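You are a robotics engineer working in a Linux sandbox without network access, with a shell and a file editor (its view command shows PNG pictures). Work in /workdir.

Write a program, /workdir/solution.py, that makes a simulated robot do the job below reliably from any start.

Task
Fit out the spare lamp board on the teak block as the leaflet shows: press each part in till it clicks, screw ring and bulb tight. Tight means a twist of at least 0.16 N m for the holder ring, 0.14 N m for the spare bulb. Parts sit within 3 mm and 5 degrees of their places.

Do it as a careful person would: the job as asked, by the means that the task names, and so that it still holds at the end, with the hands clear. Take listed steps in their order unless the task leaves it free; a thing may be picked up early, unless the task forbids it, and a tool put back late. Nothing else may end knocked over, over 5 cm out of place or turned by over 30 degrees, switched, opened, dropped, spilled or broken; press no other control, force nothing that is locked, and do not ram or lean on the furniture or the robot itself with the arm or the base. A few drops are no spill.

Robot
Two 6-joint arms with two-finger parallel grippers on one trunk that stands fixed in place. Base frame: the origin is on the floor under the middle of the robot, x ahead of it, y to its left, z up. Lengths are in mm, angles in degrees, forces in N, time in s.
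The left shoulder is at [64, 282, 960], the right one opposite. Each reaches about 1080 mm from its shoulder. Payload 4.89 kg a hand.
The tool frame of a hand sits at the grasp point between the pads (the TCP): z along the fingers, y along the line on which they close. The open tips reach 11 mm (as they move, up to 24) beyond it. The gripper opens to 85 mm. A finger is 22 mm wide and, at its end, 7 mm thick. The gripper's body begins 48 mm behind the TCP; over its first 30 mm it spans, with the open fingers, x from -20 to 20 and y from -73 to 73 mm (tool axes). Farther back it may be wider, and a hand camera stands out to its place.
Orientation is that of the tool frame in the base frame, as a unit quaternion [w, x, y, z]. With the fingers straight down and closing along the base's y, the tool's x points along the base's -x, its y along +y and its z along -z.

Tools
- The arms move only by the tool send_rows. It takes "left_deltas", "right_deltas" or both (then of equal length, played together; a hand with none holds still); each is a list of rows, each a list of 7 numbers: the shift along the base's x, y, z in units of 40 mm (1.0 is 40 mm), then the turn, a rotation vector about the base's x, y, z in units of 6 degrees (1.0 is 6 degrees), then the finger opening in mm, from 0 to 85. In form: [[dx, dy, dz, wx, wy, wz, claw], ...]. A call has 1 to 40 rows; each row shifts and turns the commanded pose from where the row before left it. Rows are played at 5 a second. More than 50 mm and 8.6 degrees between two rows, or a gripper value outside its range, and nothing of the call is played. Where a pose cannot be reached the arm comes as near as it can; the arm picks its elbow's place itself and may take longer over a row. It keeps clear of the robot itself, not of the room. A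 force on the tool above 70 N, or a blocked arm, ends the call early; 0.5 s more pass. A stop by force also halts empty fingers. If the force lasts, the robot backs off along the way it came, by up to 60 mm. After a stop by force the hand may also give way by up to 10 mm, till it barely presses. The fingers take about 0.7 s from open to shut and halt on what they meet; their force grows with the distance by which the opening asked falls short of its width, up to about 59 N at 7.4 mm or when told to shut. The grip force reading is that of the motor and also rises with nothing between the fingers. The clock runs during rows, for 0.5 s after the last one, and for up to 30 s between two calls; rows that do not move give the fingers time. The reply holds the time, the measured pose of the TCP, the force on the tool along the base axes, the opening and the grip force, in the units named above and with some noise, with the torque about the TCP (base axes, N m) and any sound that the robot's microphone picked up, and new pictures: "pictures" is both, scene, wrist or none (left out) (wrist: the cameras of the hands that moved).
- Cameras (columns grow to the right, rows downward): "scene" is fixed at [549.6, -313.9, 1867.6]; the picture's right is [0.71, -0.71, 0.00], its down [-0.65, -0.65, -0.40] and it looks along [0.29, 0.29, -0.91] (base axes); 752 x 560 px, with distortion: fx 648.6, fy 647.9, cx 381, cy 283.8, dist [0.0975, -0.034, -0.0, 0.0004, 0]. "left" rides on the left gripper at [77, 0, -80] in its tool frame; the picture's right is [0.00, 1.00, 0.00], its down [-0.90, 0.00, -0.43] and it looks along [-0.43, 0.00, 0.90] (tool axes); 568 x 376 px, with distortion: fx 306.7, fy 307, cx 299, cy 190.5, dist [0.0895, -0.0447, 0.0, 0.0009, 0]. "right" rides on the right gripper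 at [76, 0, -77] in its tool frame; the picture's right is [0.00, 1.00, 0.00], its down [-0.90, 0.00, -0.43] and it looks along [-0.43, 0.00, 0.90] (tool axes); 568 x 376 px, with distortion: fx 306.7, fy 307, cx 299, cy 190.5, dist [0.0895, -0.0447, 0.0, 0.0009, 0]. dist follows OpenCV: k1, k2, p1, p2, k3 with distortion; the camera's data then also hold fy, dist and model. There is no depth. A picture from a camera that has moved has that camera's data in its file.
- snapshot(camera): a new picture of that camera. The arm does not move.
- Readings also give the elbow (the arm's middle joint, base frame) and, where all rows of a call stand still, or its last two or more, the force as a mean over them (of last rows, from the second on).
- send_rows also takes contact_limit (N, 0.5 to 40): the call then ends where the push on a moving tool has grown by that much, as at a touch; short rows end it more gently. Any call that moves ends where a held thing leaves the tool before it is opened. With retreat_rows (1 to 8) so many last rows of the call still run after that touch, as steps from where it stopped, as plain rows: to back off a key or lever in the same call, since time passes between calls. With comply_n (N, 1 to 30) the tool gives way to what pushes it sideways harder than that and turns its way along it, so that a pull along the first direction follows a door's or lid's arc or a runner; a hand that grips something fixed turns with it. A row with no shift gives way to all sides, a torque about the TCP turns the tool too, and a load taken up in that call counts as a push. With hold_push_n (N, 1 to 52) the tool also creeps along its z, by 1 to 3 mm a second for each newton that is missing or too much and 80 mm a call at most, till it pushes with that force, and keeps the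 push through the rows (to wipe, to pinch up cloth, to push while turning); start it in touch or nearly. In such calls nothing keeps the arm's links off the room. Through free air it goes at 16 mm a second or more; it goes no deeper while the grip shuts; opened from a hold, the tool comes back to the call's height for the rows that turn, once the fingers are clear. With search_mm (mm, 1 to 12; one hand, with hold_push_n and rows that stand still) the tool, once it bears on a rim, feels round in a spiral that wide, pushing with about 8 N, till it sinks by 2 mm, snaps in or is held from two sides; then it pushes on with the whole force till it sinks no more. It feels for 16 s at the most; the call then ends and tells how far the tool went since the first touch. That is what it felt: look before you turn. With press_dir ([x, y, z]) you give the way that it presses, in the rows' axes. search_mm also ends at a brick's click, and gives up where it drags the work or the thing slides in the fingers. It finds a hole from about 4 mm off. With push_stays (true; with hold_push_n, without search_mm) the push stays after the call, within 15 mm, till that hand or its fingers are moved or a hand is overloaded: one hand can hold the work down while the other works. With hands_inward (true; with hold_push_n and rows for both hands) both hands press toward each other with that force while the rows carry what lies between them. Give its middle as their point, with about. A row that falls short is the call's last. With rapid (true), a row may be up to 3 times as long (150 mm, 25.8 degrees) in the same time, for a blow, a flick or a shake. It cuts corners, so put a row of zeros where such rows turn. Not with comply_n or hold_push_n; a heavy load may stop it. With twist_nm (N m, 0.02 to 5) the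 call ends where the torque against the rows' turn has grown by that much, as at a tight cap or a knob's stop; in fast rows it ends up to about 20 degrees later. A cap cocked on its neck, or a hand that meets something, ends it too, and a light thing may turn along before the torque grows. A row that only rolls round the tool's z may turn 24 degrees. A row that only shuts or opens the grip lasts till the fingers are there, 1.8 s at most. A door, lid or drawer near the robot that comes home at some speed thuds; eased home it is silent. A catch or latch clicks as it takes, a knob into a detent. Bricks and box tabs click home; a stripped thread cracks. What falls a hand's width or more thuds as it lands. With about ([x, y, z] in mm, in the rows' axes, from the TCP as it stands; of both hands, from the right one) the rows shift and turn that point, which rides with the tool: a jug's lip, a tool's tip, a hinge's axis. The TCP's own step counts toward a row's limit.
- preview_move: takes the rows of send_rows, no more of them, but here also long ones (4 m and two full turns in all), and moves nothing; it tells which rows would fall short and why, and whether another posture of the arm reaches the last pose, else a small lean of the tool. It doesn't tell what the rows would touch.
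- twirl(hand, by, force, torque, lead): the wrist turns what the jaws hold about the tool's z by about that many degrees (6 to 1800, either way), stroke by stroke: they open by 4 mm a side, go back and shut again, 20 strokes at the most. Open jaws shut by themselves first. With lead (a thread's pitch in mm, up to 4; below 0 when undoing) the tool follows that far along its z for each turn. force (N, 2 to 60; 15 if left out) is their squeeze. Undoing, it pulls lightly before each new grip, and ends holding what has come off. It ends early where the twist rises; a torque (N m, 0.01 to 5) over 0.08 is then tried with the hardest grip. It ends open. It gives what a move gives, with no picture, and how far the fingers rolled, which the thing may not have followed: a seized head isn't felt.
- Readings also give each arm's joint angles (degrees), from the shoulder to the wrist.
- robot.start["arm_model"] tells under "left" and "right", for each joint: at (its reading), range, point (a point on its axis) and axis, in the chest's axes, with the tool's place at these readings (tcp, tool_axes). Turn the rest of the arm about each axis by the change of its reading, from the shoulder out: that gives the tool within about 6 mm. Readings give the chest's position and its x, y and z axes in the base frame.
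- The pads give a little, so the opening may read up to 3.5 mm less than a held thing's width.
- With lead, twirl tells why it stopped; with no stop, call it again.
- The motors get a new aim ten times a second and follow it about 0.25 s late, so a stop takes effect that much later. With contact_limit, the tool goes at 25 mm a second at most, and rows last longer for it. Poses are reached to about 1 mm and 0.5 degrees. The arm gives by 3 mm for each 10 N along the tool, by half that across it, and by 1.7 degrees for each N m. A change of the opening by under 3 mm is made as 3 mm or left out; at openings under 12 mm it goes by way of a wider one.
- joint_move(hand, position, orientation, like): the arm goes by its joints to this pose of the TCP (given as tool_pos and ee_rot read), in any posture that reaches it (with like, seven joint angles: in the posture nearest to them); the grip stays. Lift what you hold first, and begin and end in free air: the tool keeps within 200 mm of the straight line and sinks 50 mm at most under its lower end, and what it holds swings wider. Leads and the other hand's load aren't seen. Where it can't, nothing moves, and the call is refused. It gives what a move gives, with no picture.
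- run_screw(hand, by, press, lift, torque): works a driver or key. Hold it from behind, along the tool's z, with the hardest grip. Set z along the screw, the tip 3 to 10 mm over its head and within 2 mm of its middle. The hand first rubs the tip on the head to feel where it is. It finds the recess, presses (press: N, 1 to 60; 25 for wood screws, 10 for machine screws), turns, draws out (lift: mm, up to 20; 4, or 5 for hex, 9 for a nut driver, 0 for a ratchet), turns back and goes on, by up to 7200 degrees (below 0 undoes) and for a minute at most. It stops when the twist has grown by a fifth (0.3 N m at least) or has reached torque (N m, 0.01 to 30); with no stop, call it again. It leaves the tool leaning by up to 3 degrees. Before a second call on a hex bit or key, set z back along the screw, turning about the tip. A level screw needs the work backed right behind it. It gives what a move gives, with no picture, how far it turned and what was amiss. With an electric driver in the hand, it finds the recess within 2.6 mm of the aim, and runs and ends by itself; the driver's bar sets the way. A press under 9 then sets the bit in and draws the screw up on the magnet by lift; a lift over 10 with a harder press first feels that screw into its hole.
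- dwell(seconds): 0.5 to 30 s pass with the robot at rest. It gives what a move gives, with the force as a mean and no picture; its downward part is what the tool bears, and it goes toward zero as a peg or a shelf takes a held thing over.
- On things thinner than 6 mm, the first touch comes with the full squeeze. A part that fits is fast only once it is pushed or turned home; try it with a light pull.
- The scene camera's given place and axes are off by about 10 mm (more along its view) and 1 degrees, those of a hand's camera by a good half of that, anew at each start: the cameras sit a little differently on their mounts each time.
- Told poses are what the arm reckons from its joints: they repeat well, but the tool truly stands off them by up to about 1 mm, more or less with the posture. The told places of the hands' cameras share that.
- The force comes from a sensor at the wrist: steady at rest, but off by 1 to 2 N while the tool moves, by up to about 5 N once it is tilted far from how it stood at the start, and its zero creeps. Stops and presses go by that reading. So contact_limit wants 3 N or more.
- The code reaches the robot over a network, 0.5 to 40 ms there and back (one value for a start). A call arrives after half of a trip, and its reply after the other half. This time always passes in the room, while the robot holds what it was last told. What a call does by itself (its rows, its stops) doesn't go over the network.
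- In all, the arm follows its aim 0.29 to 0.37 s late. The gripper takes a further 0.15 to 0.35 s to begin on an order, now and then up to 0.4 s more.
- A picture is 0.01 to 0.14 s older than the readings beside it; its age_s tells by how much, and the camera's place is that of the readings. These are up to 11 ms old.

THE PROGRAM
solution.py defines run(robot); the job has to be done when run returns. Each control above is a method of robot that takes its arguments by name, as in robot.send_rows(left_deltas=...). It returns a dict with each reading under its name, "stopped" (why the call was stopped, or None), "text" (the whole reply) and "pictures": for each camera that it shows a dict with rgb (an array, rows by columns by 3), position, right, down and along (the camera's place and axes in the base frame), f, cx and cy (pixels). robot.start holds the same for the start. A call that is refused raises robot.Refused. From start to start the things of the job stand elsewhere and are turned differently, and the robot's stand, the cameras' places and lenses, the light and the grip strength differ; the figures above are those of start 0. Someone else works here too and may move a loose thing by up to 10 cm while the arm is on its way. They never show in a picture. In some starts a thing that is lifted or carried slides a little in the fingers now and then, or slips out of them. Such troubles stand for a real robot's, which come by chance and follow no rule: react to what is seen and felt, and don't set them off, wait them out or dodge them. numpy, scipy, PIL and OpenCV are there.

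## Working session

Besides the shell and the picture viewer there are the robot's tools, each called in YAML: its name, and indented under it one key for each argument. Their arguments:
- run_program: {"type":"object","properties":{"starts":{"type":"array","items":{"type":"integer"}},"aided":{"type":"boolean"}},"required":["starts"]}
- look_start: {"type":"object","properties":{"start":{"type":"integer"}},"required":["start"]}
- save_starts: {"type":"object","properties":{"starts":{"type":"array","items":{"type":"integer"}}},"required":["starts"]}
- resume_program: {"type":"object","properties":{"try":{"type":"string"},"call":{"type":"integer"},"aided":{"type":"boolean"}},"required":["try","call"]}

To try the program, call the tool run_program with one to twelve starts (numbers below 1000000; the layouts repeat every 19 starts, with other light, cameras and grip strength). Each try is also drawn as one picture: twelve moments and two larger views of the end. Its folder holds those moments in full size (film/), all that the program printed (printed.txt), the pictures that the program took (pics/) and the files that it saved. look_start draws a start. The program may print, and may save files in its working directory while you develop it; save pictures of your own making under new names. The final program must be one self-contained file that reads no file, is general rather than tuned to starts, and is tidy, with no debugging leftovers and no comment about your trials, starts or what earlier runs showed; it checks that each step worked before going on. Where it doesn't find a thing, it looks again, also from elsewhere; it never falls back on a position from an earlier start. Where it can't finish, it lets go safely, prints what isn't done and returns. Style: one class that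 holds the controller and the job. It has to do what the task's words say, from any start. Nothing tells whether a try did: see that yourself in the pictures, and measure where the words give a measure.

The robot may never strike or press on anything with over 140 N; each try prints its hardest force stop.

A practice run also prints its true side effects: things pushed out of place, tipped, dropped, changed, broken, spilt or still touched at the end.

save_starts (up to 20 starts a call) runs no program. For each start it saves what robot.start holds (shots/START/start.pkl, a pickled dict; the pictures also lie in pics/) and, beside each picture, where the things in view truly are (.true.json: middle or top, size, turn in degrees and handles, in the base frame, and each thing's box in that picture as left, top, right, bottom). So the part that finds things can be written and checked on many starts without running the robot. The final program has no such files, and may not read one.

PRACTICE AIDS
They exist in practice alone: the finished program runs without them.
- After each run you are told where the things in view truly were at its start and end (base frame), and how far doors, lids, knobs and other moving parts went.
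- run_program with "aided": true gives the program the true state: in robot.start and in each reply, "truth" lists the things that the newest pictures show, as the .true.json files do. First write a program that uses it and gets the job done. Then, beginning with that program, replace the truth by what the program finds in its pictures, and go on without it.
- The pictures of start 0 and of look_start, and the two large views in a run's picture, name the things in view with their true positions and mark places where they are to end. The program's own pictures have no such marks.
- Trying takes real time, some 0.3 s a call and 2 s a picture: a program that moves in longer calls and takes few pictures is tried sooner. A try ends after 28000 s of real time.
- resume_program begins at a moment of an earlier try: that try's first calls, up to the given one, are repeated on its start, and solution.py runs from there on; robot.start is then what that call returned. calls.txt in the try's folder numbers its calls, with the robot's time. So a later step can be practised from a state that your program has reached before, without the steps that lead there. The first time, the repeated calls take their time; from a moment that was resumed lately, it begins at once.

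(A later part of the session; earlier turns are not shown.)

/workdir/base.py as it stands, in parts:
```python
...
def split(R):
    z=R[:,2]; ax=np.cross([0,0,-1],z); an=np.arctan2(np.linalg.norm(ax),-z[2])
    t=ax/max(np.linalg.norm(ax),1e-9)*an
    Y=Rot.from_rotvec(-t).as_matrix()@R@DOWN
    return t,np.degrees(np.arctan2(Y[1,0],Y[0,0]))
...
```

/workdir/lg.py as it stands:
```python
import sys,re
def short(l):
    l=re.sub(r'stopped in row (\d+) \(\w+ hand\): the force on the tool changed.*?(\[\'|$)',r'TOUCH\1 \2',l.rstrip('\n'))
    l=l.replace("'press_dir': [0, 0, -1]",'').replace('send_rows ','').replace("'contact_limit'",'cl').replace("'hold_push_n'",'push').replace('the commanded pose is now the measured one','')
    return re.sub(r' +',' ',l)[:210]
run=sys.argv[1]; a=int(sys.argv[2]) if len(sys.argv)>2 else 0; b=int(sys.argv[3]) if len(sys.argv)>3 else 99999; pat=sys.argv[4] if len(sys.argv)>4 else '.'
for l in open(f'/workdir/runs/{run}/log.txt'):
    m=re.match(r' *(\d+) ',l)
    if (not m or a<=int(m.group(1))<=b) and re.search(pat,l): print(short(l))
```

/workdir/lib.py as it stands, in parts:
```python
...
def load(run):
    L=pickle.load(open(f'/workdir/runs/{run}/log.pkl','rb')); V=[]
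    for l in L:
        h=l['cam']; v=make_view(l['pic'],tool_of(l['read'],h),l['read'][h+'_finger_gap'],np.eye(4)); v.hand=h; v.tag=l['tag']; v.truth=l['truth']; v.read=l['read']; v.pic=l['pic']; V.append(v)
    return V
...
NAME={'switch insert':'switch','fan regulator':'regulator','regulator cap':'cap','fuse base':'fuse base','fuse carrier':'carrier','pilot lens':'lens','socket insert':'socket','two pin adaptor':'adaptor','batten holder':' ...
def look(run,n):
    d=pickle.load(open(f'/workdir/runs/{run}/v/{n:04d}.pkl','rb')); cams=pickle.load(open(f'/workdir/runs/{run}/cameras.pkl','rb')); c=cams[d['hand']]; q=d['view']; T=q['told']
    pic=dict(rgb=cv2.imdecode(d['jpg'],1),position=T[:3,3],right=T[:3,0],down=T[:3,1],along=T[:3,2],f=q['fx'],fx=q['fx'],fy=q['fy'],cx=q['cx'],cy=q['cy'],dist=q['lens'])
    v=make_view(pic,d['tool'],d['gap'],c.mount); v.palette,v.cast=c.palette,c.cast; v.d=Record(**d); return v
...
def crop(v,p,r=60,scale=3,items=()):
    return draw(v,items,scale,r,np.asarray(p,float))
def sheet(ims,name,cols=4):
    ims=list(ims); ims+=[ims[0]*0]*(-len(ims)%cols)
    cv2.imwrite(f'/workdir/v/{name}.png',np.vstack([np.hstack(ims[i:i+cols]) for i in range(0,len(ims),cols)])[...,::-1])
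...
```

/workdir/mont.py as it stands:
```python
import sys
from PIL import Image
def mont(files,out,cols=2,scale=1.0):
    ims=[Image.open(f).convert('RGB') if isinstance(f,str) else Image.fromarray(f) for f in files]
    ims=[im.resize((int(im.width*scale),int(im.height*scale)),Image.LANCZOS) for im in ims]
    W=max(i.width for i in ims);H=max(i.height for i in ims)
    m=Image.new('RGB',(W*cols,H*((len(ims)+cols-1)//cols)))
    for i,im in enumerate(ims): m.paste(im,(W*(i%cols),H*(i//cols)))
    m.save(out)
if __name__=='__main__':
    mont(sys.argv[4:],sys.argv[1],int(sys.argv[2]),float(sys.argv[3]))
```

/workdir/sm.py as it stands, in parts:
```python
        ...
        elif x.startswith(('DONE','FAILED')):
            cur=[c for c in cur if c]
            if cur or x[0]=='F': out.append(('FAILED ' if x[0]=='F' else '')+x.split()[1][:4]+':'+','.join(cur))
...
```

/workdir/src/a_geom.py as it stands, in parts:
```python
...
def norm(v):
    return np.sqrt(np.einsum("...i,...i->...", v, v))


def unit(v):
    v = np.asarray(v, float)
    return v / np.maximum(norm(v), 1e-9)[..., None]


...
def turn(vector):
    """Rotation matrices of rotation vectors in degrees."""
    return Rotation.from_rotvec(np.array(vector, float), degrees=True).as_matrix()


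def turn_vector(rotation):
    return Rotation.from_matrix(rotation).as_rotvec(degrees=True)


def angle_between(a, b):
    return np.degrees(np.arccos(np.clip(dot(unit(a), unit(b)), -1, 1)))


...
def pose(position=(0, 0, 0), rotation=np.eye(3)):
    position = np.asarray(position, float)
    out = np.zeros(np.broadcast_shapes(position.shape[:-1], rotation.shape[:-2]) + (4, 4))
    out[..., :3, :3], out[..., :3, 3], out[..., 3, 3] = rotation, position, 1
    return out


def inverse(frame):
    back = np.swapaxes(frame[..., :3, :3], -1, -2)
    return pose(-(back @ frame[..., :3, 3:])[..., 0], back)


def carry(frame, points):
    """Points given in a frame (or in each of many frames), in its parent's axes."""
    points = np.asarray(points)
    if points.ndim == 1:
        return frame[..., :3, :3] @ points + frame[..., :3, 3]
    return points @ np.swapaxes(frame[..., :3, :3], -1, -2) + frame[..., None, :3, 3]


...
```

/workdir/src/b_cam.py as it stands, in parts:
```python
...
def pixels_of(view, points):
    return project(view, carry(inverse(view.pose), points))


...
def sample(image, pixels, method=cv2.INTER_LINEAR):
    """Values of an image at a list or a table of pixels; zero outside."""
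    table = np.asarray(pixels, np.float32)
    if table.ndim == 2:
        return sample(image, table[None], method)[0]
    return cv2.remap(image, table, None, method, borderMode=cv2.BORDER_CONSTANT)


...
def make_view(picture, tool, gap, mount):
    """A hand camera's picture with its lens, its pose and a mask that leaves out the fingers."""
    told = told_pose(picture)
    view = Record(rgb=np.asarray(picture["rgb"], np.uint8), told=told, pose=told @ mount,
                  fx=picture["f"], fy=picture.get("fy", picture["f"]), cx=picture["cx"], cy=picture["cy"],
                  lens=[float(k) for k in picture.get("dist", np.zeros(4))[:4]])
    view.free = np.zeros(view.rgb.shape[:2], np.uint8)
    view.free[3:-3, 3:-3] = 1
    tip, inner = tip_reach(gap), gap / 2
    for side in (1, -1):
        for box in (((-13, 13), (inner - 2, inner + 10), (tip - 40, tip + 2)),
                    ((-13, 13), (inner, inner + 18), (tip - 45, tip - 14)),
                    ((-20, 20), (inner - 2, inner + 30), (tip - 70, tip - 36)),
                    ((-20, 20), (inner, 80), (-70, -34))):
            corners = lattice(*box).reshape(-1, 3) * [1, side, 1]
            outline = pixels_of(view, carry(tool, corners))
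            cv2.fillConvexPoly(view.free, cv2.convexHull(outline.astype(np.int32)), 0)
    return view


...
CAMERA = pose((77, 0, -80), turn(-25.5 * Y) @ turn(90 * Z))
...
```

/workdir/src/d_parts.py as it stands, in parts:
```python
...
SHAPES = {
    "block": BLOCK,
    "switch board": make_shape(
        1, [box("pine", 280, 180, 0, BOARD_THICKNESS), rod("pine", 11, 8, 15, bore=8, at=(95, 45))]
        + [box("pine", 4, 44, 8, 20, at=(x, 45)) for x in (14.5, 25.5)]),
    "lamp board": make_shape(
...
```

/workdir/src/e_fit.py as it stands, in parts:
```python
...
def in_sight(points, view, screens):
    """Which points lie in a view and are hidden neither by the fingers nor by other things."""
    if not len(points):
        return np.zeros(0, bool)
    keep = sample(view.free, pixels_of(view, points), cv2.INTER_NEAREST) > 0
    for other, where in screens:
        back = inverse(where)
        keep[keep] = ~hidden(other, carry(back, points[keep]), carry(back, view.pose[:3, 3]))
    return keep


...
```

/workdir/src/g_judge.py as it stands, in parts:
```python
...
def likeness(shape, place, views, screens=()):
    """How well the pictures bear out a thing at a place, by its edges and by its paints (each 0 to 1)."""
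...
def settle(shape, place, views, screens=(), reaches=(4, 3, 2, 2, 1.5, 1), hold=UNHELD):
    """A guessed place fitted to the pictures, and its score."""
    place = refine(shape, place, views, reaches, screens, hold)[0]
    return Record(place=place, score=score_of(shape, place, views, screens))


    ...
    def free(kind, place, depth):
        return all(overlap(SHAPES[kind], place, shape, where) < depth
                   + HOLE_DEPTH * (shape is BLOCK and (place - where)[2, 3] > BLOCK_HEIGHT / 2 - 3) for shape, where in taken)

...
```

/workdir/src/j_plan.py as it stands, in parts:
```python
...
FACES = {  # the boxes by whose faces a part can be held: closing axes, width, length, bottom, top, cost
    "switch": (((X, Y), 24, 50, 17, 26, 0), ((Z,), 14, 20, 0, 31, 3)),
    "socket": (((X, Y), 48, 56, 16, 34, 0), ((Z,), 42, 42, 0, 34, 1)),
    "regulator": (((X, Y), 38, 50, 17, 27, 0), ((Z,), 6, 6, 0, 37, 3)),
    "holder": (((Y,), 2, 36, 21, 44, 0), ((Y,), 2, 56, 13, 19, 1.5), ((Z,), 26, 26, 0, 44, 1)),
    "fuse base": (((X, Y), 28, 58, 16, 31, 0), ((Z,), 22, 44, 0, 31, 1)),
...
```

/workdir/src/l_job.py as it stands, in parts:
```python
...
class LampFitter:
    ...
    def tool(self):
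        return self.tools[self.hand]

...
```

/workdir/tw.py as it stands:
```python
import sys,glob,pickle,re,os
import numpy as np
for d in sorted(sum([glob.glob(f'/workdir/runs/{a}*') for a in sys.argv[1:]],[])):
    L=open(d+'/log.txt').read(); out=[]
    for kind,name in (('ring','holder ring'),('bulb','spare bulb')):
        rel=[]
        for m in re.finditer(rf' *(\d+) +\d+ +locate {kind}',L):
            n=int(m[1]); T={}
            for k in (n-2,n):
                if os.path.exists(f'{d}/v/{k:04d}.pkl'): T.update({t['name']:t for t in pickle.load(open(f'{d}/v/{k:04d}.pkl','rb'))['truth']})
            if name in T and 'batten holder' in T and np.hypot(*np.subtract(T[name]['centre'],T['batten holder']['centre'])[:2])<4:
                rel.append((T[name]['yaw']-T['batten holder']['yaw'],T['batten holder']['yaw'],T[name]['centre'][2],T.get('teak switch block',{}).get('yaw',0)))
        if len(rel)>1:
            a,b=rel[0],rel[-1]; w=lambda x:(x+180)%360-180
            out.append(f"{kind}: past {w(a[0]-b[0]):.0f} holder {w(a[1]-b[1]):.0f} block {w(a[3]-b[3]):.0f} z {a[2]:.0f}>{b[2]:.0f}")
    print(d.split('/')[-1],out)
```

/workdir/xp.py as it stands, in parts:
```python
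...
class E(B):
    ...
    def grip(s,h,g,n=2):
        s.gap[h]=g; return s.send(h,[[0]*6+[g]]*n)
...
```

```bash
cd /workdir && python sm.py 015 | cut -c1-700; python tw.py 015
```

```text
015_start0 t1419 n640 swit:h,p | swit:<104:switch is no longer where it was>,h,p | carr:h,p | adap:p,70N@554 | bulb:h VERDICT all in place block moved 1 turned 0 END cpu 88 MB 441
015_start3 t1406 n660 swit:h | swit:h | FAILED lens:<321:there is no way to take lens to its seat>,<326:there is no way to take lens to its seat>,<331:there is no way to take lens to its seat>,<336:there is no way to take lens to its seat>,<341:there is no way to take lens to its seat>,<346:there is no way to take lens to its seat>,<351:there is no way to take lens to its seat>,<356:there is no way to take lens to its seat>,<361:there is no way to take lens to its seat>,<366:there is no way to take lens to its seat>,<371:there is no way to take lens to its seat>,<376:there is no way to take lens to its seat>,<381:there is no way to take lens to its seat>,<386:there is no way to take lens to 
015_start4 t1384 n682 swit:<49:switch is no longer where it was>,LOST@54,SURVEY(m0),h,Wloa@109,p | swit:h,S | sock:p | hold:LOST@308,SURVEY(m0) | carr:S | adap:p VERDICT all in place block moved 0 turned 0 END cpu 130 MB 451
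015_start8 t1365 n634 swit:h,Wloa@78,Wloa@80,Wloa@82,S | swit:h | swit:h,p | hold:p | fuse:S | lens:p | carr:p | cap:S | ring:S | adap:h,p | bulb:p VERDICT all in place block moved 12 turned 2 END cpu 82 MB 441
015_start10 t1316 n609 swit:<48:switch is no longer where it was> | swit:p | lens:h,h | carr:p | adap:h,p | bulb:h VERDICT all in place block moved 1 turned 0 END cpu 80 MB 442
015_start12 t1389 n649 swit:h | swit:h | swit:h | lens:h | carr:S | ring:S | adap:h,p VERDICT all in place block moved 0 turned 0 END cpu 76 MB 441
015_start18 t1610 n786 swit:h | swit:h | swit:h | sock:p | fuse:p | lens:h,S | carr:Wloa@404,Wloa@406,MISS@418,Wloa@421,Wloa@425,Wloa@429,Wloa@433,Wloa@435,MISS@439,h,<442:there is no place to set carrier down> | ring:Wloa@525,Wloa@527,Wloa@529,p,LOST@545,LOST@567,<567:ring is not fast yet>,LOST@572,SURVEY(m0) | adap:p VERDICT all in place block moved 6 turned 0 END cpu 101 MB 441
015_start0 ['ring: past 0 holder 11 block 0 z 819>813', 'bulb: past -2 holder 6 block 0 z 869>858']
015_start10 ['ring: past 0 holder 11 block 0 z 819>813', 'bulb: past -2 holder 6 block 0 z 869>858']
015_start12 ['ring: past 0 holder 9 block 0 z 819>813', 'bulb: past -2 holder 4 block 0 z 869>858']
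015_start18 ['ring: past -2 holder 7 block 0 z 819>813', 'bulb: past 0 holder 3 block 0 z 869>858']
015_start3 ['ring: past -1 holder 9 block 0 z 819>813', 'bulb: past 0 holder 4 block 0 z 869>858']
015_start4 ['ring: past 0 holder 4 block 0 z 819>813', 'bulb: past -1 holder 1 block 0 z 869>858']
015_start8 ['ring: past 0 holder 12 block 0 z 819>813', 'bulb: past 13 holder 5 block 0 z 869>858']
```

```bash
cd /workdir && sed -i 's/cur=\[c for c in cur if c\]/cur=[c for c in cur if c]; cur=cur if len(cur)<14 else cur[:5]+[f"..{len(cur)}"]/' sm.py; python lg.py 015_start0 535 562 | cut -c1-200; python sm.py 015_start3 | cut -c300-; python lg.py 015_start3 0 999 'limit' | cut -c1-200
```

```text
 535 1199 load d[0.4 0. 0.2] r[ 0. -0.5 0. ] scores [0.73, 0.02, 0.04, 0.08, 0.3, 0.28] err[-0.3 0.4 0.5] -1 0
 535 1199 block True found 0.46 d[ 0.1 -0.1 -0. ] r[0.0, -0.0, -0.06] err[1.1 0.8 1. ] 0 0
 540 1204 lined up in 5 off [ 0.2 0. -15. ]
 541 1206 {cl: 5} [770.2, -39.9, 855.5] F[-1.2, 0.6, 1.4] M-0.15 g38.0 TOUCH4 
 541 1206 feel short 8.8 off [ 0.2 -0.3 8.8]
 542 1208 {cl: 12} [770.6, -39.5, 850.9] F[-1.7, 0.9, -6.0] M-0.1 g38.0 TOUCH8 
 542 1208 feel short 10.2 off [ 0.4 0.4 10.2]
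 542 1208 sink True calls 2 at [0.5 0.1 4.2] least 9.2
 544 1211 advance adaptor
 548 1220 block True found 0.44 d[0.1 1. 0.1] r[-0.0, -0.0, -0.38] err[-0.1 0.2 1.1] 0 -0
 548 1220 locate adaptor right [770.4 -22.3 829.8] up[-0.01, 0.01, 1.0] score 0.64 moved 1.4 1deg err[0.4 0.7 0.8] -0 0
 548 1220 sits True [-0.9 -0.3 7.3 0.5 0.7 -0.1]
 550 1227 {cl: 4} [769.6, -23.1, 875.3] F[-0.3, 0.7, 1.4] M0.01 g0.0 TOUCH6 
 550 1227 feel short 10.8 off [ 0.2 -0.4 10.8]
 551 1229 {push: 16, } [770.5, -23.0, 874.0] F[-2.0, -0.8, 15.2] M0.01 g0.0 
 552 1230 {push: 25, } [770.1, -22.5, 873.0] F[-4.0, -3.0, 25.2] M0.0 g0.0 
 553 1232 {push: 34, } [769.9, -23.0, 872.5] F[-7.5, -2.8, 34.5] M0.0 g0.0 
 554 1233 {push: 43, } [771.2, -22.8, 868.7] F[-0.6, 0.8, 1.4] M0.01 g0.0 stopped in row 3 (right hand): the force on the tool passed its limit at 70 N (the readings are from after the stop); the comm
 555 1235 DONE adaptor 65s cpu 83
 555 1235 advance bulb
 559 1246 locate bulb right [ 928.7 -436. 786.4] up[1.0, 0.02, 0.09] score 0.58 moved 0.5 1deg err[ 0.7 -0. 1.4] 0 0
 559 1246 plan right t5hi w54.4 open68.4 cost 6.0 stops 84 cpu1.1
p,70N@425 | adap:h,p | bulb:<595:bulb does not lie in fingers as it should> VERDICT ['lens [-104.8   56.7  -27. ] yaw 0 tilt 73'] block moved 1 turned 0 END cpu 132 MB 441
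 50 122 {cl: 6} [696.6, 230.9, 794.1] F[-1.1, -1.0, -0.5] M-0.07 g64.4 
 66 144 {cl: 5} [790.3, -41.0, 818.0] F[-1.4, -1.1, -1.5] M-0.1 g50.0 
 74 162 {cl: 4} [791.7, -26.4, 830.6] F[0.3, -0.5, 0.6] M0.01 g32.3 TOUCH6 
 87 197 {cl: 6} [750.3, 370.0, 787.9] F[0.1, 0.0, -0.7] M-0.02 g64.4 
 94 209 {cl: 3.5} [740.6, 226.2, 792.5] F[-0.6, 0.5, -0.4] M0.01 g50.0 TOUCH4 
 104 231 {cl: 6} [739.3, 209.9, 804.4] F[0.3, -0.4, 0.1] M-0.01 g64.4 
 121 257 {cl: 5} [787.9, -65.4, 819.8] F[0.6, 0.3, 0.1] M0.01 g50.0 
 129 274 {cl: 4} [787.7, -66.7, 830.6] F[0.6, 0.1, 0.7] M0.01 g32.1 TOUCH6 
 141 300 {cl: 6} [681.4, 358.9, 787.9] F[0.9, -0.4, -0.9] M0.02 g64.0 
 148 313 {cl: 3.5} [666.0, -137.7, 787.4] F[2.1, -0.8, 0.8] M0.22 g50.0 TOUCH5 
 158 332 {cl: 6} [680.0, -130.2, 796.4] F[0.0, 0.1, 0.3] M0.02 g64.4 
 174 351 {cl: 5} [784.9, -106.2, 821.9] F[0.2, 0.5, -0.2] M0.0 g50.0 
 182 367 {cl: 4} [784.4, -106.2, 830.4] F[0.5, -0.2, 0.7] M0.01 g32.3 TOUCH6 
 195 399 {cl: 6} [713.3, -298.9, 805.7] F[0.2, -0.6, 0.0] M0.01 g70.0 
 209 418 {cl: 5} [775.8, -215.1, 823.9] F[0.1, -0.1, -0.8] M0.01 g56.0 
 217 434 {cl: 4} [775.5, -218.2, 838.7] F[0.4, -1.1, 0.0] M0.01 g15.5 TOUCH6 
 230 461 {cl: 6} [738.6, 114.5, 802.2] F[-0.5, -0.1, -0.4] M0.02 g64.4 
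 238 473 {cl: 5} [780.8, -155.1, 823.3] F[0.3, -0.6, -0.7] M0.02 g50.0 
 246 490 {cl: 4} [780.4, -156.4, 831.8] F[0.0, 0.3, 0.7] M0.01 g14.0 TOUCH6 
 257 515 {cl: 6} [760.9, -384.2, 813.0] F[0.4, -0.5, -0.5] M0.0 g50.4 
 266 528 {cl: 5} [856.4, -170.2, 830.2] F[-0.4, -0.5, -0.3] M0.0 g35.6 TOUCH4 
 274 544 {cl: 4} [856.2, -170.5, 852.2] F[0.0, -0.8, 0.2] M0.0 g24.8 TOUCH6 
 287 580 {cl: 6} [874.8, 361.6, 800.1] F[1.6, -0.2, 1.5] M0.08 g42.4 
 303 602 {cl: 5} [855.9, -85.2, 827.5] F[1.4, 2.6, 0.4] M0.08 g28.0 
 313 635 {cl: 4} [863.5, -85.6, 835.2] F[-0.3, -0.7, 0.2] M0.0 g0.0 TOUCH6 
 405 837 {cl: 6} [811.2, 157.2, 808.8] F[1.3, -0.6, -1.5] M0.03 g36.4 
 414 850 {cl: 5} [859.9, -85.3, 847.6] F[0.5, -0.9, -0.9] M-0.09 g22.0 TOUCH3 
 415 852 {cl: 12} [860.2, -85.2, 845.2] F[-0.2, -0.9, -1.7] M0.03 g22.0 TOUCH9 ['heard: pop']
 423 871 {cl: 4} [864.0, -85.2, 858.6] F[0.0, 0.4, -0.4] M0.0 g0.0 TOUCH7 
 425 873 {push: 25, } [863.7, -85.4, 853.0] F[-0.2, -0.3, -1.0] M0.0 g0.0 stopped in row 3 (right hand): the force on the tool passed its limit at 70 N (the readings are from after the stop); the comm
 435 903 {cl: 6} [858.1, 284.2, 795.7] F[0.4, 0.7, 0.7] M-0.02 g38.4 
 444 918 {cl: 5} [781.9, -156.3, 838.4] F[0.3, 0.8, 0.4] M-0.03 g23.9 
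 454 948 {cl: 4} [781.2, -156.2, 849.6] F[0.2, -1.0, 1.0] M0.01 g0.0 TOUCH6 
 465 969 {cl: 6} [763.5, -469.3, 794.0] F[0.5, -0.3, -1.1] M0.02 g60.3 
 479 988 {cl: 5} [856.6, -170.3, 836.2] F[-0.9, -0.6, 0.3] M0.01 g46.8 
 487 1005 {cl: 6} [857.1, -170.2, 838.5] F[-0.1, -0.5, 0.1] M0.02 g58.4 
 493 1020 {cl: 3} [857.4, -169.3, 836.3] F[0.3, 3.4, 0.5] M0.04 g45.2 TOUCH3 
 500 1039 {cl: 3} [857.5, -169.8, 835.0] F[0.0, -0.1, -0.5] M0.01 g46.8 TOUCH3 
 507 1058 {cl: 3} [857.2, -170.1, 833.5] F[1.1, -0.4, -0.1] M0.06 g46.8 TOUCH3 
 515 1078 {cl: 3} [857.0, -169.1, 832.6] F[0.1, -0.2, 0.2] M-0.1 g45.6 TOUCH3 
 529 1113 {cl: 6} [706.9, -502.5, 800.3] F[0.5, -0.4, -0.8] M0.02 g52.4 
 536 1128 {cl: 3.5} [740.2, 113.1, 800.4] F[0.7, -0.3, -0.4] M0.02 g37.9 TOUCH5 
 551 1170 {cl: 6} [739.4, 120.5, 796.2] F[0.3, 1.4, 0.9] M-0.04 g51.9 
 567 1192 {cl: 5} [759.4, -217.3, 849.8] F[1.9, -0.3, -2.5] M-0.01 g37.9 TOUCH4 
 568 1195 {cl: 12} [759.4, -217.7, 845.8] F[2.9, 0.5, -0.8] M-0.05 g37.9 TOUCH10 
 578 1227 {cl: 4} [775.8, -218.5, 872.8] F[0.3, -0.1, -0.1] M0.01 g0.0 TOUCH7 
 590 1250 {cl: 6} [837.6, -460.9, 848.0] F[0.1, 0.0, -0.6] M0.01 g68.5 
 598 1266 {cl: 4} [838.1, -460.7, 847.6] F[-0.3, -0.5, -1.0] M0.01 g52.8 
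 608 1284 {cl: 6} [837.0, -460.9, 848.3] F[-0.3, 0.0, -0.5] M0.02 g68.5 
 616 1296 {cl: 5} [856.5, -171.1, 899.6] F[-0.5, 0.3, -0.1] M0.02 g53.2 TOUCH3 
 624 1315 {cl: 6} [857.5, -170.9, 899.3] F[-0.4, -0.1, -0.6] M0.02 g66.4 
 630 1330 {cl: 3} [857.6, -170.2, 896.9] F[-1.2, -0.1, 0.2] M0.03 g53.6 TOUCH3 
 637 1350 {cl: 3} [857.2, -170.3, 894.3] F[-0.2, 0.4, 0.0] M0.03 g53.2 TOUCH3 
 644 1370 {cl: 3} [857.0, -170.7, 891.9] F[-0.8, 0.2, 1.8] M0.01 g53.6 TOUCH4 
 652 1389 {cl: 3} [857.1, -169.9, 888.5] F[0.0, 0.0, -0.2] M-0.1 g52.8 TOUCH3 
```

```bash
cd /workdir && python lg.py 015_start18 392 470 'locate|plan|pick|stop |load|block|sink|feel|TROUBLE|DONE|search' | sed 's/scores //' | cut -c1-150
```

```text
 395 825 locate carrier left [925. 291.6 777.2] up[0.98, -0.2, 0.07] score 0.56 moved 1.2 2deg err[1. 0.6 1.2] 1 0
 395 825 plan left t38lo w52.0 open66.0 cost 5.4 stops 0 cpu0.4
 402 840 pick gap 52.5 hover-correction [-0.1 0. -0. 0. 0.4 -0.2]
 402 840 stop SEAT [904.8 11.7 820.1] up[0.0, 0.0, 1.0] t50hi depth 6.0
 404 846 load d[-0.3 0. -0.1] r[0. 0.4 0. ] [0.65, 0.16, 0.15, 0.3, 0.37, 0.35] err[1.6 1.2 4.3] -3 0 WRONG
 404 846 block True found 0.52 d[-0.7 0.1 -0.7] r[-0.02, -0.01, -0.01] err[ 1.3 0.7 -0. ] 0 0
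 406 848 load d[-0.4 0. -0.1] r[0. 0.6 0. ] [0.61, 0.17, 0.15, 0.31, 0.37, 0.4] err[2. 1.4 4.6] -4 0 WRONG
 406 848 block True found 0.50 d[-0.2 -0. -0.4] r[-0.02, -0.01, -0.04] err[ 1.1 0.7 -0.4] 0 -0
 415 858 feel short 7.3 off [ 0.2 -0.3 7.3]
 416 860 feel short 12.4 off [ 0.3 0.1 12.4]
 417 866 {push: 10, 'search_mm': 4, } [902.6, 24.8, 841.8] F[-1.6, -3.1, 0.4] M0.11 g52.1 stopped in row 3 (left hand): it sank and bears again, or is
 418 867 feel short 6.0 off [0. 0.1 6. ]
 418 867 sink False calls 4 at [-2.8 -0.5 6.2] least 2.5
 419 868 stop SEAT [903.9 11.8 819.1] up[0.0, 0.0, 1.0] t49hi depth 6.0
 421 870 load d[-0.4 0. -0.2] r[0. 0.6 0. ] [0.63, 0.16, 0.2, 0.29, 0.42, 0.44] err[1.5 1.2 4.4] -5 0 WRONG
 421 870 block True found 0.51 d[-1.2 0.2 0.1] r[-0.03, -0.0, 0.26] err[ 1.1 0.7 -0.3] 0 0
 425 874 load d[-0.4 0. -0.2] r[0. 0.6 0. ] [0.63, 0.16, 0.23, 0.3, 0.44, 0.46] err[1.6 0.6 4.2] -5 0 WRONG
 425 874 block True found 0.52 d[-0.2 0.1 0. ] r[-0.03, -0.01, 0.01] err[ 0.9 0.7 -0.3] 0 0
 429 878 load d[-1.6 0.1 5.1] r[0. 1. 0.] [0.48, 0.17, 0.13, 0.49, 0.31, 0.4] err[ 1.2 -2.1 -2.5] -7 0 WRONG
 429 878 stop SEAT [902.5 12. 817.7] up[-0.0, 0.0, 1.0] t49hi depth 7.5
 433 883 load d[-1.9 0.1 5. ] r[0. 0.5 0. ] [0.61, 0.16, 0.37, 0.18, 0.35, 0.53] err[ 1.6 -1.6 -3.1] -7 0 WRONG
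 433 883 block True found 0.50 d[ 0.2 -0.1 0. ] r[-0.02, -0.0, 0.06] err[ 1.1 -0.4 -0.2] 0 0
 435 885 load d[-2. 0.1 5. ] r[0. 0. 0.] [0.64, 0.16, 0.36, 0.19, 0.36, 0.53] err[ 1.2 -2. -2.7] -6 0 WRONG
 435 885 block True found 0.52 d[-0.2 0.1 -0.2] r[-0.01, -0.0, 0.01] err[ 0.9 -0.3 -0.4] 0 0
 436 886 feel short 10.4 off [-1.3 -0.5 10.3]
 437 888 feel short 16.3 off [ 0. 0.1 16.3]
 438 905 {push: 10, 'search_mm': 4, } [899.2, 26.4, 849.1] F[7.0, -5.3, 6.5] M0.29 g52.1 ['the left tool went since the first touch: [-3.7, -1.5, 0.2]
 439 907 feel short 5.9 off [-0.1 0.4 5.9]
 439 907 sink False calls 4 at [-5.5 -1.6 10.3] least 4.0
 440 908 stop hop [ 790. -310. 778.1] up[1.0, 0.0, 0.0] t40lo
 442 917 load d[1.1 0.1 6.4] r[ 0.1 11. 0. ] [0.34, 0.27, 0.13, 0.31, 0.38, 0.19] err[-0.8 -1. 2.6] 3 0
 442 917 TROUBLE there is no place to set the carrier down
 445 927 feel short 16.7 off [ 0.3 -1.3 16.6]
 451 937 locate carrier left [925.8 291.8 779.5] up[-0.98, 0.18, -0.02] score 0.49 moved 8.8 18deg err[1.8 0.8 0.5] 1 0
 451 937 plan left t33lo w52.0 open66.0 cost 5.2 stops 0 cpu0.1
 458 951 pick gap 52.1 hover-correction [ 0.2 -0.2 -0.1 -0.5 -0.4 -0.3]
 458 951 stop SEAT [902.5 12.1 819. ] up[0.0, -0.0, 1.0] t60hi depth 6.0
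 460 957 load d[-0.5 0. -0.3] r[-0. 0.4 0.1] [0.6, 0.14, 0.27, 0.14, 0.45, 0.31] err[2.1 0.9 1.4] -0 0
 460 957 block True found 0.49 d[-4.7 -1.6 0.2] r[-0.02, -0.01, 0.18] err[ 0.4 -0.1 -0.1] 0 -0
 462 959 load d[-0.6 0. -0.2] r[-0.1 0.4 0.1] [0.61, 0.13, 0.22, 0.14, 0.45, 0.28] err[2.1 0.8 1.5] 0 0
 462 959 block True found 0.50 d[-0.1 0.2 -0. ] r[-0.01, -0.0, 0.06] err[ 0.3 0.1 -0.2] 0 -0
 468 966 feel short 1.2 off [-0.4 -0.2 1.2]
 468 966 sink True calls 1 at [-0.4 -0.2 1.2] least 2.5
```

```bash
cd /workdir && cat > t1.py <<'EOF'
from lib import *
ims=[]
for run,ns in (('015_start18',(404,406,429,435,462,525,527,529)),('015_start8',(78,80,82)),('015_start3',(592,))):
  for n in ns:
    try: v=look(run,n)
    except Exception: print('no',n); continue
    k,g,w=v.d.load; P=v.d.tool@g
    t=min((t for t in v.d.truth if NAME.get(t['name'])==k),key=lambda t:norm(t['centre']-P[:3,3]),default=None); print(n,P[:3,3],t and (t['centre'],t['tilt'],t['yaw'],t['size']))
    ims.append(crop(v,P[:3,3],100,1.5,[(SHAPES[k],P)]))
sheet(ims,'a',4)
EOF
python t1.py; python lg.py 015_start3 588 612 'locate|plan|pick|stop |load|block|sink|feel|TROUBLE|DONE|search' | cut -c1-150
```

```text
404 [906.57  11.93 850.48] ([905.0, 11.0, 846.0], 4, 83.0, [22.0, 52.0, 29.0])
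406 [904.    11.4  829.64] ([902.0, 10.0, 825.0], 4, 83.0, [22.0, 52.0, 29.0])
429 [903.61  11.04 831.8 ] ([902.0, 10.0, 830.0], 7, 83.0, [22.0, 52.0, 29.0])
435 [902.21  11.96 828.42] ([901.0, 14.0, 831.0], 7, 83.0, [22.0, 52.0, 29.0])
462 [898.07  10.75 828.62] ([896.0, 10.0, 827.0], 0, 83.0, [22.0, 52.0, 29.0])
525 [889.29 -73.85 864.2 ] ([889.0, -74.0, 872.0], 0, -145.0, [47.0, 47.0, 18.0])
527 [889.36 -74.6  863.11] ([886.0, -78.0, 871.0], 1, -56.0, [47.0, 47.0, 18.0])
529 [886.99 -74.45 840.28] ([884.0, -78.0, 848.0], 1, -55.0, [47.0, 47.0, 18.0])
78 [ 697.86 -103.01  836.09] ([697.0, -103.0, 834.0], 0, 0.0, [24.0, 50.0, 32.0])
80 [ 699.1  -103.34  836.31] ([698.0, -104.0, 834.0], 12, 0.0, [24.0, 50.0, 32.0])
82 [ 699.28 -104.22  812.71] ([699.0, -105.0, 810.0], 12, 0.0, [24.0, 50.0, 32.0])
no 592
 593 1254 pick gap 53.2 hover-correction [-0. -0.1 -0. 0.3 0. -0. ]
 593 1254 stop SEAT [ 857.3 -170.9 868.8] up[0.0, -0.0, 1.0] t0hi depth 9.0
 595 1259 TROUBLE the bulb does not lie in the fingers as it should
 604 1276 locate bulb right [ 836.4 -460.5 818.1] up[0.03, 0.01, 1.0] score 0.57 moved 0.5 1deg err[-0.6 -0.5 0.1] 2 0
 604 1276 plan right t2hi w54.4 open68.4 cost 0.0 stops 0 cpu0.4
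 611 1288 pick gap 53.6 hover-correction [ 0. 0. -0.1 -0.3 0.1 0. ]
 611 1288 stop SEAT [ 857.3 -170.9 868.8] up[0.0, -0.0, 1.0] t0hi depth 9.0
```

View /workdir/v/a.png

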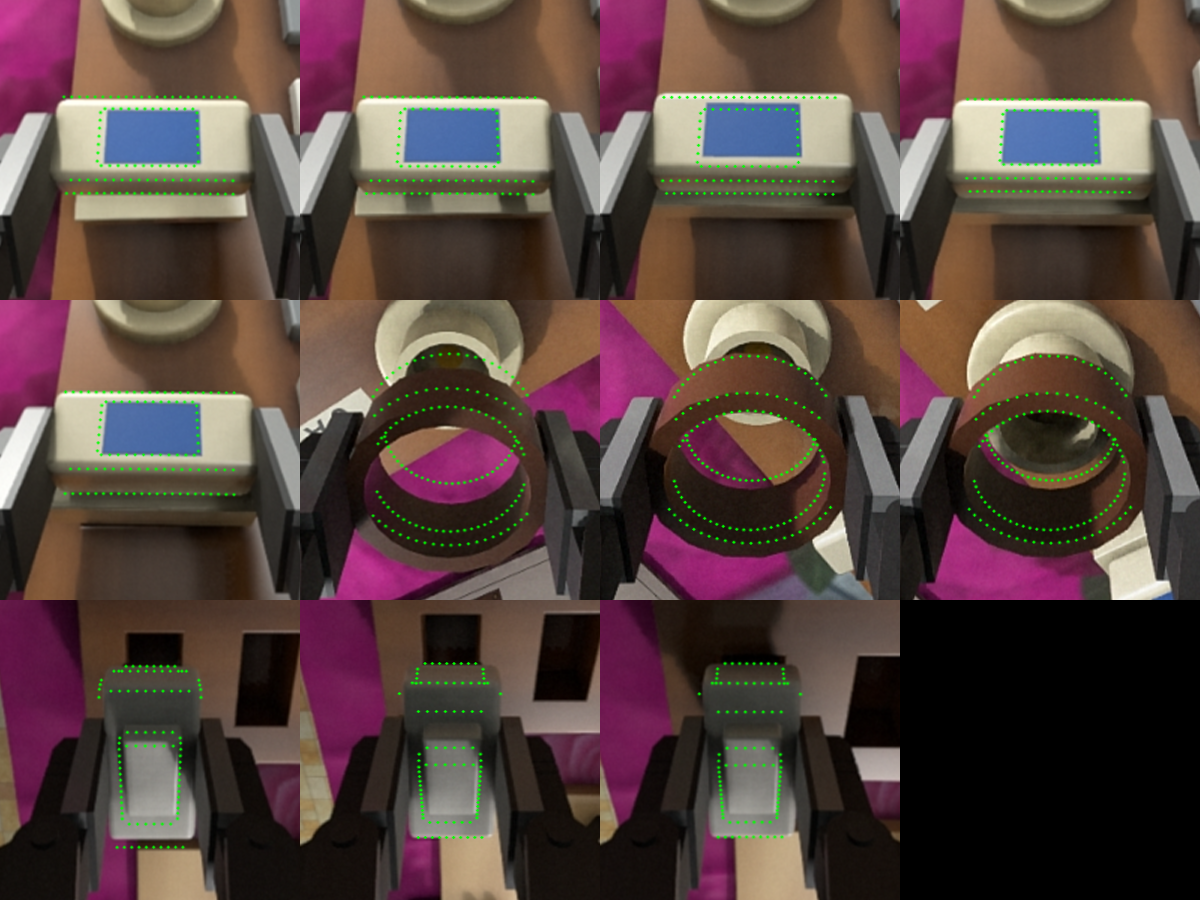

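```bash
cd /workdir && sed -n 60,66p src/b_cam.py; cat > t_hand.py <<'EOF'
from lib import *
import re
cv2.setNumThreads(1)
def seqs(prefixes):
    out=[]
    for d in sorted(sum([glob.glob(f'/workdir/runs/{p}*') for p in prefixes],[])):
        run=d.split('/')[-1]; cur=None
        for f in sorted(glob.glob(d+'/v/*.pkl')):
            q=pickle.load(open(f,'rb'))
            if not q['load']: cur=None; continue
            k,g,w=q['load']
            if cur is None: cur=Record(run=run,kind=k,grip=g,width=w,ns=[],errs=[],tilts=[]); out.append(cur)
            P=q['tool']@cur.grip; t=min((t for t in q['truth'] if NAME.get(t['name'])==k),key=lambda t:norm(t['centre']-P[:3,3]),default=None)
            if t and norm(t['centre']-P[:3,3])<25:
                tl=angle_between(P[:3,2],Z); tt=t['tilt'] if k!='ring' or abs(t['tilt']-tl)<90 else 180-t['tilt']
                cur.ns.append(q['n']); cur.errs.append(q['tool'][:3,:3].T@(t['centre']-P[:3,3])); cur.tilts.append(tt-tl)
    return [s for s in out if s.ns]
if __name__=='__main__':
    S=seqs(['014','015']); pickle.dump(S,open('seqs.pkl','wb')); print(len(S),sum(len(s.ns) for s in S))
    for s in S:
        if max(norm(np.array(s.errs)))>3.3 or max(np.abs(s.tilts))>5: print(s.run,s.kind,[(n,e.round().astype(int).tolist(),round(t)) for n,e,t in zip(s.ns,s.errs,s.tilts)])
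EOF
python t_hand.py
```

```text
            outline = pixels_of(view, carry(tool, corners))
            cv2.fillConvexPoly(view.free, cv2.convexHull(outline.astype(np.int32)), 0)
    return view


BOARD_THICKNESS, BLOCK_HEIGHT, HOLE_DEPTH = 8, 36, 16
CAMERA = pose((77, 0, -80), turn(-25.5 * Y) @ turn(90 * Z))
223 411
014_start2 switch [(68, [-3, -1, -2], 2), (70, [-2, -1, -2], 0), (72, [-3, -1, -1], 2)]
014_start7 socket [(198, [0, -1, 3], 3), (200, [0, -1, 3], -1), (202, [0, 0, 3], -1)]
015_start18 switch [(126, [2, 2, 8], 1), (128, [0, 1, 8], 0), (130, [0, 2, 8], 0)]
015_start18 carrier [(404, [-3, 1, 4], 4), (406, [-3, 2, 4], 4), (421, [-3, 1, 4], 4), (425, [-3, 2, 3], 4), (429, [-1, 2, 2], 6), (433, [-1, 2, 2], 6), (435, [-1, 2, 2], 6), (442, [3, 1, 9], -14)]
015_start18 ring [(525, [0, 0, -8], 0), (527, [0, 0, -8], 0), (529, [0, 0, -8], 0)]
015_start3 bulb [(595, [-1, 1, -4], 1)]
```

```bash
cd /workdir && python - <<'EOF'
def sub(f,a,b):
    s=open(f).read(); assert s.count(a)==1,(f,a,s.count(a)); open(f,'w').write(s.replace(a,b))
sub('src/e_fit.py','''    keep = sample(view.free, pixels_of(view, points), cv2.INTER_NEAREST) > 0
''','''    pixels = pixels_of(view, points)
    between = np.abs(carry(inverse(view.tool), points)[:, 1]) < view.gap / 2 + 1.5
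    framed = ((pixels > 3) & (pixels < np.subtract(view.free.shape[::-1], 4))).all(1)
    keep = (sample(view.free, pixels, cv2.INTER_NEAREST) > 0) | (between & framed)
''')
sub('src/b_cam.py','told=told, pose=told @ mount,','told=told, pose=told @ mount, tool=tool, gap=gap,')
EOF
cat > t_hand2.py <<'EOF'
from t_hand import *
S=pickle.load(open('seqs.pkl','rb')); half=int(sys.argv[1])
def fits(kind,grip,width,v):
    shape=SHAPES[kind]; tool=v.tool; axes=np.kron(np.eye(2),tool[:3,:3])
    firm,loose=(axes@np.diag(d)@axes.T for d in ([15,300,15,3e5,1e4,3e5],[.3,100,.3,3e5,500,3e5]))
    out=[settle(shape,tool@grip,[v],reaches=(3,2,1.5,1.5,1),hold=firm)]
    sight=unit(grip[:3,3]-CAMERA[:3,3]); across=np.cross(Y,sight)
    for a,b,r in product((0,-7,7),(0,-3.5,3.5,-7,7),(0,-10,10)):
        g=pose(grip[:3,3]+a*sight+b*across,turn(r*Y)@grip[:3,:3])
        out.append(settle(shape,tool@g,[v],reaches=(5,4,3,2,1.5,1),hold=loose))
    return [(inverse(tool)@f.place,f.score,*likeness(shape,f.place,[v])) for f in out]
R={}
for i,s in enumerate(S):
    if i%2!=half: continue
    slid=max(norm(np.array(s.errs)))>3.3
    for j,n in enumerate(s.ns if slid else s.ns[:1]):
        R[i,j]=fits(s.kind,s.grip,s.width,look(s.run,n))
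pickle.dump(R,open(f'hand{half}.pkl','wb')); print(time.process_time()/len(R))
EOF
(python t_hand2.py 0 & python t_hand2.py 1; wait); cat > t_hand3.py <<'EOF'
from t_hand import *
S=pickle.load(open('seqs.pkl','rb')); R={**pickle.load(open('hand0.pkl','rb')),**pickle.load(open('hand1.pkl','rb'))}
def ch(g,s): return np.r_[(g-s.grip)[[0,2],3],turn_vector(g[:3,:3]@s.grip[:3,:3].T)[1]]
rows=[]
for (i,j),F in sorted(R.items()):
    s=S[i]; slid=max(norm(np.array(s.errs)))>3.3; b=max(F[1:],key=lambda f:f[1])
    line=f"{s.run[2:]} {s.ns[j]} {s.kind} w{s.width} true {s.errs[j][[0,2]].round()} {s.tilts[j]:.0f} firm {F[0][1]:.2f} {ch(F[0][0],s).round(1)} best {b[1]:.2f} {ch(b[0],s).round(1)}"
    if slid: print(line)
    else: rows.append((b[1]/F[0][1],line,s.kind,ch(b[0],s),F[0][1]))
print('--- not slid')
for r in sorted(rows,key=lambda r:-r[0])[:16]: print(f"{r[0]:.2f}",r[1])
for k in FACES: c=np.array([r[3] for r in rows if r[2]==k]); print(k,len(c),np.median(c,0),np.percentile(np.abs(c),80,axis=0),'min firm',round(min(r[4] for r in rows if r[2]==k),2))
EOF
python t_hand3.py
```

```text
0.3471674671043478
0.34171903035772355
4_start2 68 switch w50.0 true [-3. -2.] 2 firm 0.20 [0.2 0.2 0.4] best 0.59 [-1.7 -0.2 12.3]
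4_start2 70 switch w50.0 true [-2. -2.] 0 firm 0.20 [0.2 0.2 0.4] best 0.59 [-1.8 -0.2 12.2]
4_start2 72 switch w50.0 true [-3. -1.] 2 firm 0.16 [-0.   0.   0.3] best 0.55 [-1.6 -0.4 12.5]
4_start7 198 socket w56.0 true [0. 3.] 3 firm 0.25 [ 0.9  0.4 -0.1] best 0.63 [-0.4  3.8  2.3]
4_start7 200 socket w56.0 true [-0.  3.] -1 firm 0.24 [ 0.9  0.4 -0.1] best 0.64 [-0.2  3.7  3.1]
4_start7 202 socket w56.0 true [-0.  3.] -1 firm 0.27 [ 0.9  0.4 -0.1] best 0.66 [-0.3  3.8  2.8]
5_start18 126 switch w50.0 true [2. 8.] 1 firm 0.05 [-0. -0.  0.] best 0.52 [-0.2  8.2 -0.8]
5_start18 128 switch w50.0 true [0. 8.] 0 firm 0.16 [-0.3 -0.3 -0. ] best 0.52 [-0.1  8.  -1.1]
5_start18 130 switch w50.0 true [0. 8.] 0 firm 0.09 [-0. -0. -0.] best 0.56 [ 0.3  7.3 -1.1]
5_start18 404 carrier w52.0 true [-3.  4.] 4 firm 0.50 [-0.3 -0.2  0.4] best 0.59 [-4.6 10.   8.4]
5_start18 406 carrier w52.0 true [-3.  4.] 4 firm 0.47 [-0.3 -0.2  0.3] best 0.59 [-4.7 10.1  8.4]
5_start18 421 carrier w52.0 true [-3.  4.] 4 firm 0.48 [-0.4 -0.2  0.2] best 0.59 [-4.6 10.   8.6]
5_start18 425 carrier w52.0 true [-3.  3.] 4 firm 0.48 [-0.4 -0.2  0.2] best 0.58 [-4.6 10.2  8.7]
5_start18 429 carrier w52.0 true [-1.  2.] 6 firm 0.41 [ 0.3  0.1 -0.7] best 0.55 [-0.8  0.8 -6.5]
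5_start18 433 carrier w52.0 true [-1.  2.] 6 firm 0.41 [ 0.3  0.1 -0.7] best 0.55 [-0.7  0.7 -6.4]
5_start18 435 carrier w52.0 true [-1.  2.] 6 firm 0.41 [ 0.3  0.1 -0.7] best 0.56 [-0.8  0.8 -6.5]
5_start18 442 carrier w52.0 true [3. 9.] -14 firm 0.19 [-0. -0. -0.] best 0.34 [-0.4 10.3 11.4]
5_start18 525 ring w46.2 true [ 0. -8.] -0 firm 0.08 [ 0.1  0.1 -0.1] best 0.55 [ 0.1 -8.1 -0.5]
5_start18 527 ring w46.2 true [-0. -8.] -0 firm 0.09 [ 0.  -0.  -0.1] best 0.55 [ 0.1 -8.2 -0.2]
5_start18 529 ring w46.2 true [-0. -8.] 0 firm 0.13 [-0.  -0.  -0.2] best 0.58 [ 0.1 -8.1 -0.1]
5_start3 595 bulb w54.4 true [-1. -4.] 1 firm 0.11 [-0.1 -0.   0.2] best 0.51 [-0.8 -4.4 -0.3]
--- not slid
2.17 5_start4 109 switch w50.0 true [2. 0.] 2 firm 0.22 [-0.2 -0.2  0.2] best 0.48 [-1.6  5.1  4. ]
1.62 5_start8 78 switch w24.0 true [0. 2.] -0 firm 0.26 [ 0.1 -0.  -0.1] best 0.42 [-2.1  5.4 -2.9]
1.58 4_start9 276 switch w50.0 true [ 0. -1.] 1 firm 0.23 [ 0.3  0.3 -0. ] best 0.36 [ 3.6 -3.3  0.3]
1.55 4_start2 420 lens w21.8 true [-1. -0.] 2 firm 0.25 [-0.3 -0.3  0.1] best 0.39 [-2.   0.2 -2. ]
1.45 5_start18 247 regulator w50.0 true [1. 1.] 1 firm 0.22 [ 0.7  0.5 -0.3] best 0.31 [ -5.8   9.3 -18.3]
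1.40 4_start9 254 switch w50.0 true [-0. -0.] -0 firm 0.26 [ 0.4  0.2 -0.1] best 0.37 [ -3.1   2.8 -21.2]
1.32 4_start9 467 lens w21.8 true [-1.  0.] 1 firm 0.21 [-0.2 -0.1  0.1] best 0.28 [-0.4 -1.  -1.2]
1.31 5_start4 459 carrier w22.0 true [ 1. -2.] 1 firm 0.31 [-0.4 -0.4  0. ] best 0.41 [-0.2 -1.2 -0.2]
1.30 5_start4 494 cap w24.6 true [-0. -0.] 1 firm 0.27 [-0.  0.  0.] best 0.35 [-0.6  0.5  2.9]
1.29 5_start8 528 adaptor w38.0 true [0. 1.] 2 firm 0.40 [ 0.1  0.1 -0.3] best 0.51 [ 0.3  0.3 -2.3]
1.28 5_start12 114 switch w50.0 true [2. 1.] 1 firm 0.46 [ 0.6  0.5 -0.4] best 0.59 [-0.4  3.3  3.9]
1.27 4_start9 504 carrier w52.0 true [-1. -0.] 1 firm 0.43 [-0.3 -0.2  0.2] best 0.54 [-4.7 10.8 14.1]
1.25 5_start4 284 regulator w50.0 true [-2.  0.] 1 firm 0.22 [-0.5 -0.2  1. ] best 0.28 [-1.2  0.5  1.6]
1.24 5_start10 134 switch w50.0 true [-1. -0.] -0 firm 0.41 [-0.4 -0.2 -0. ] best 0.51 [-1.6  2.2  7.6]
1.24 4_start17 479 adaptor w38.0 true [-1.  1.] 1 firm 0.54 [ 0.3  0.2 -0.3] best 0.66 [-0.3  7.6  9.6]
1.23 4_start2 119 switch w50.0 true [-0.  0.] 1 firm 0.51 [-0.3 -0.2  0. ] best 0.62 [-2.4  5.4  9.1]
switch 68 [-0.8   1.23  0.26] [2.15 2.83 6.96] min firm 0.22
socket 12 [-0.07  0.4   0.14] [0.73 1.13 1.19] min firm 0.42
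regulator 13 [-0.68  0.62  0.31] [1.14 1.09 1.52] min firm 0.21
holder 13 [ 0.41 -0.22  0.01] [0.78 0.62 0.33] min firm 0.23
fuse base 13 [-0.69  0.24 -0.08] [1.2  1.35 1.  ] min firm 0.3
lens 22 [-0.47  0.22 -0.42] [1.35 0.85 2.01] min firm 0.21
carrier 16 [-0.63  0.58  0.34] [1.17 1.72 1.35] min firm 0.31
cap 15 [-0.03 -0.07  0.6 ] [0.84 0.73 1.01] min firm 0.27
ring 13 [ 0.24  0.06 -0.37] [0.71 0.62 0.75] min firm 0.27
adaptor 17 [ 0.31  0.31 -0.17] [1.4  2.62 5.47] min firm 0.4
bulb 15 [-0.1   0.4  -0.85] [1.19 1.11 6.24] min firm 0.44
```

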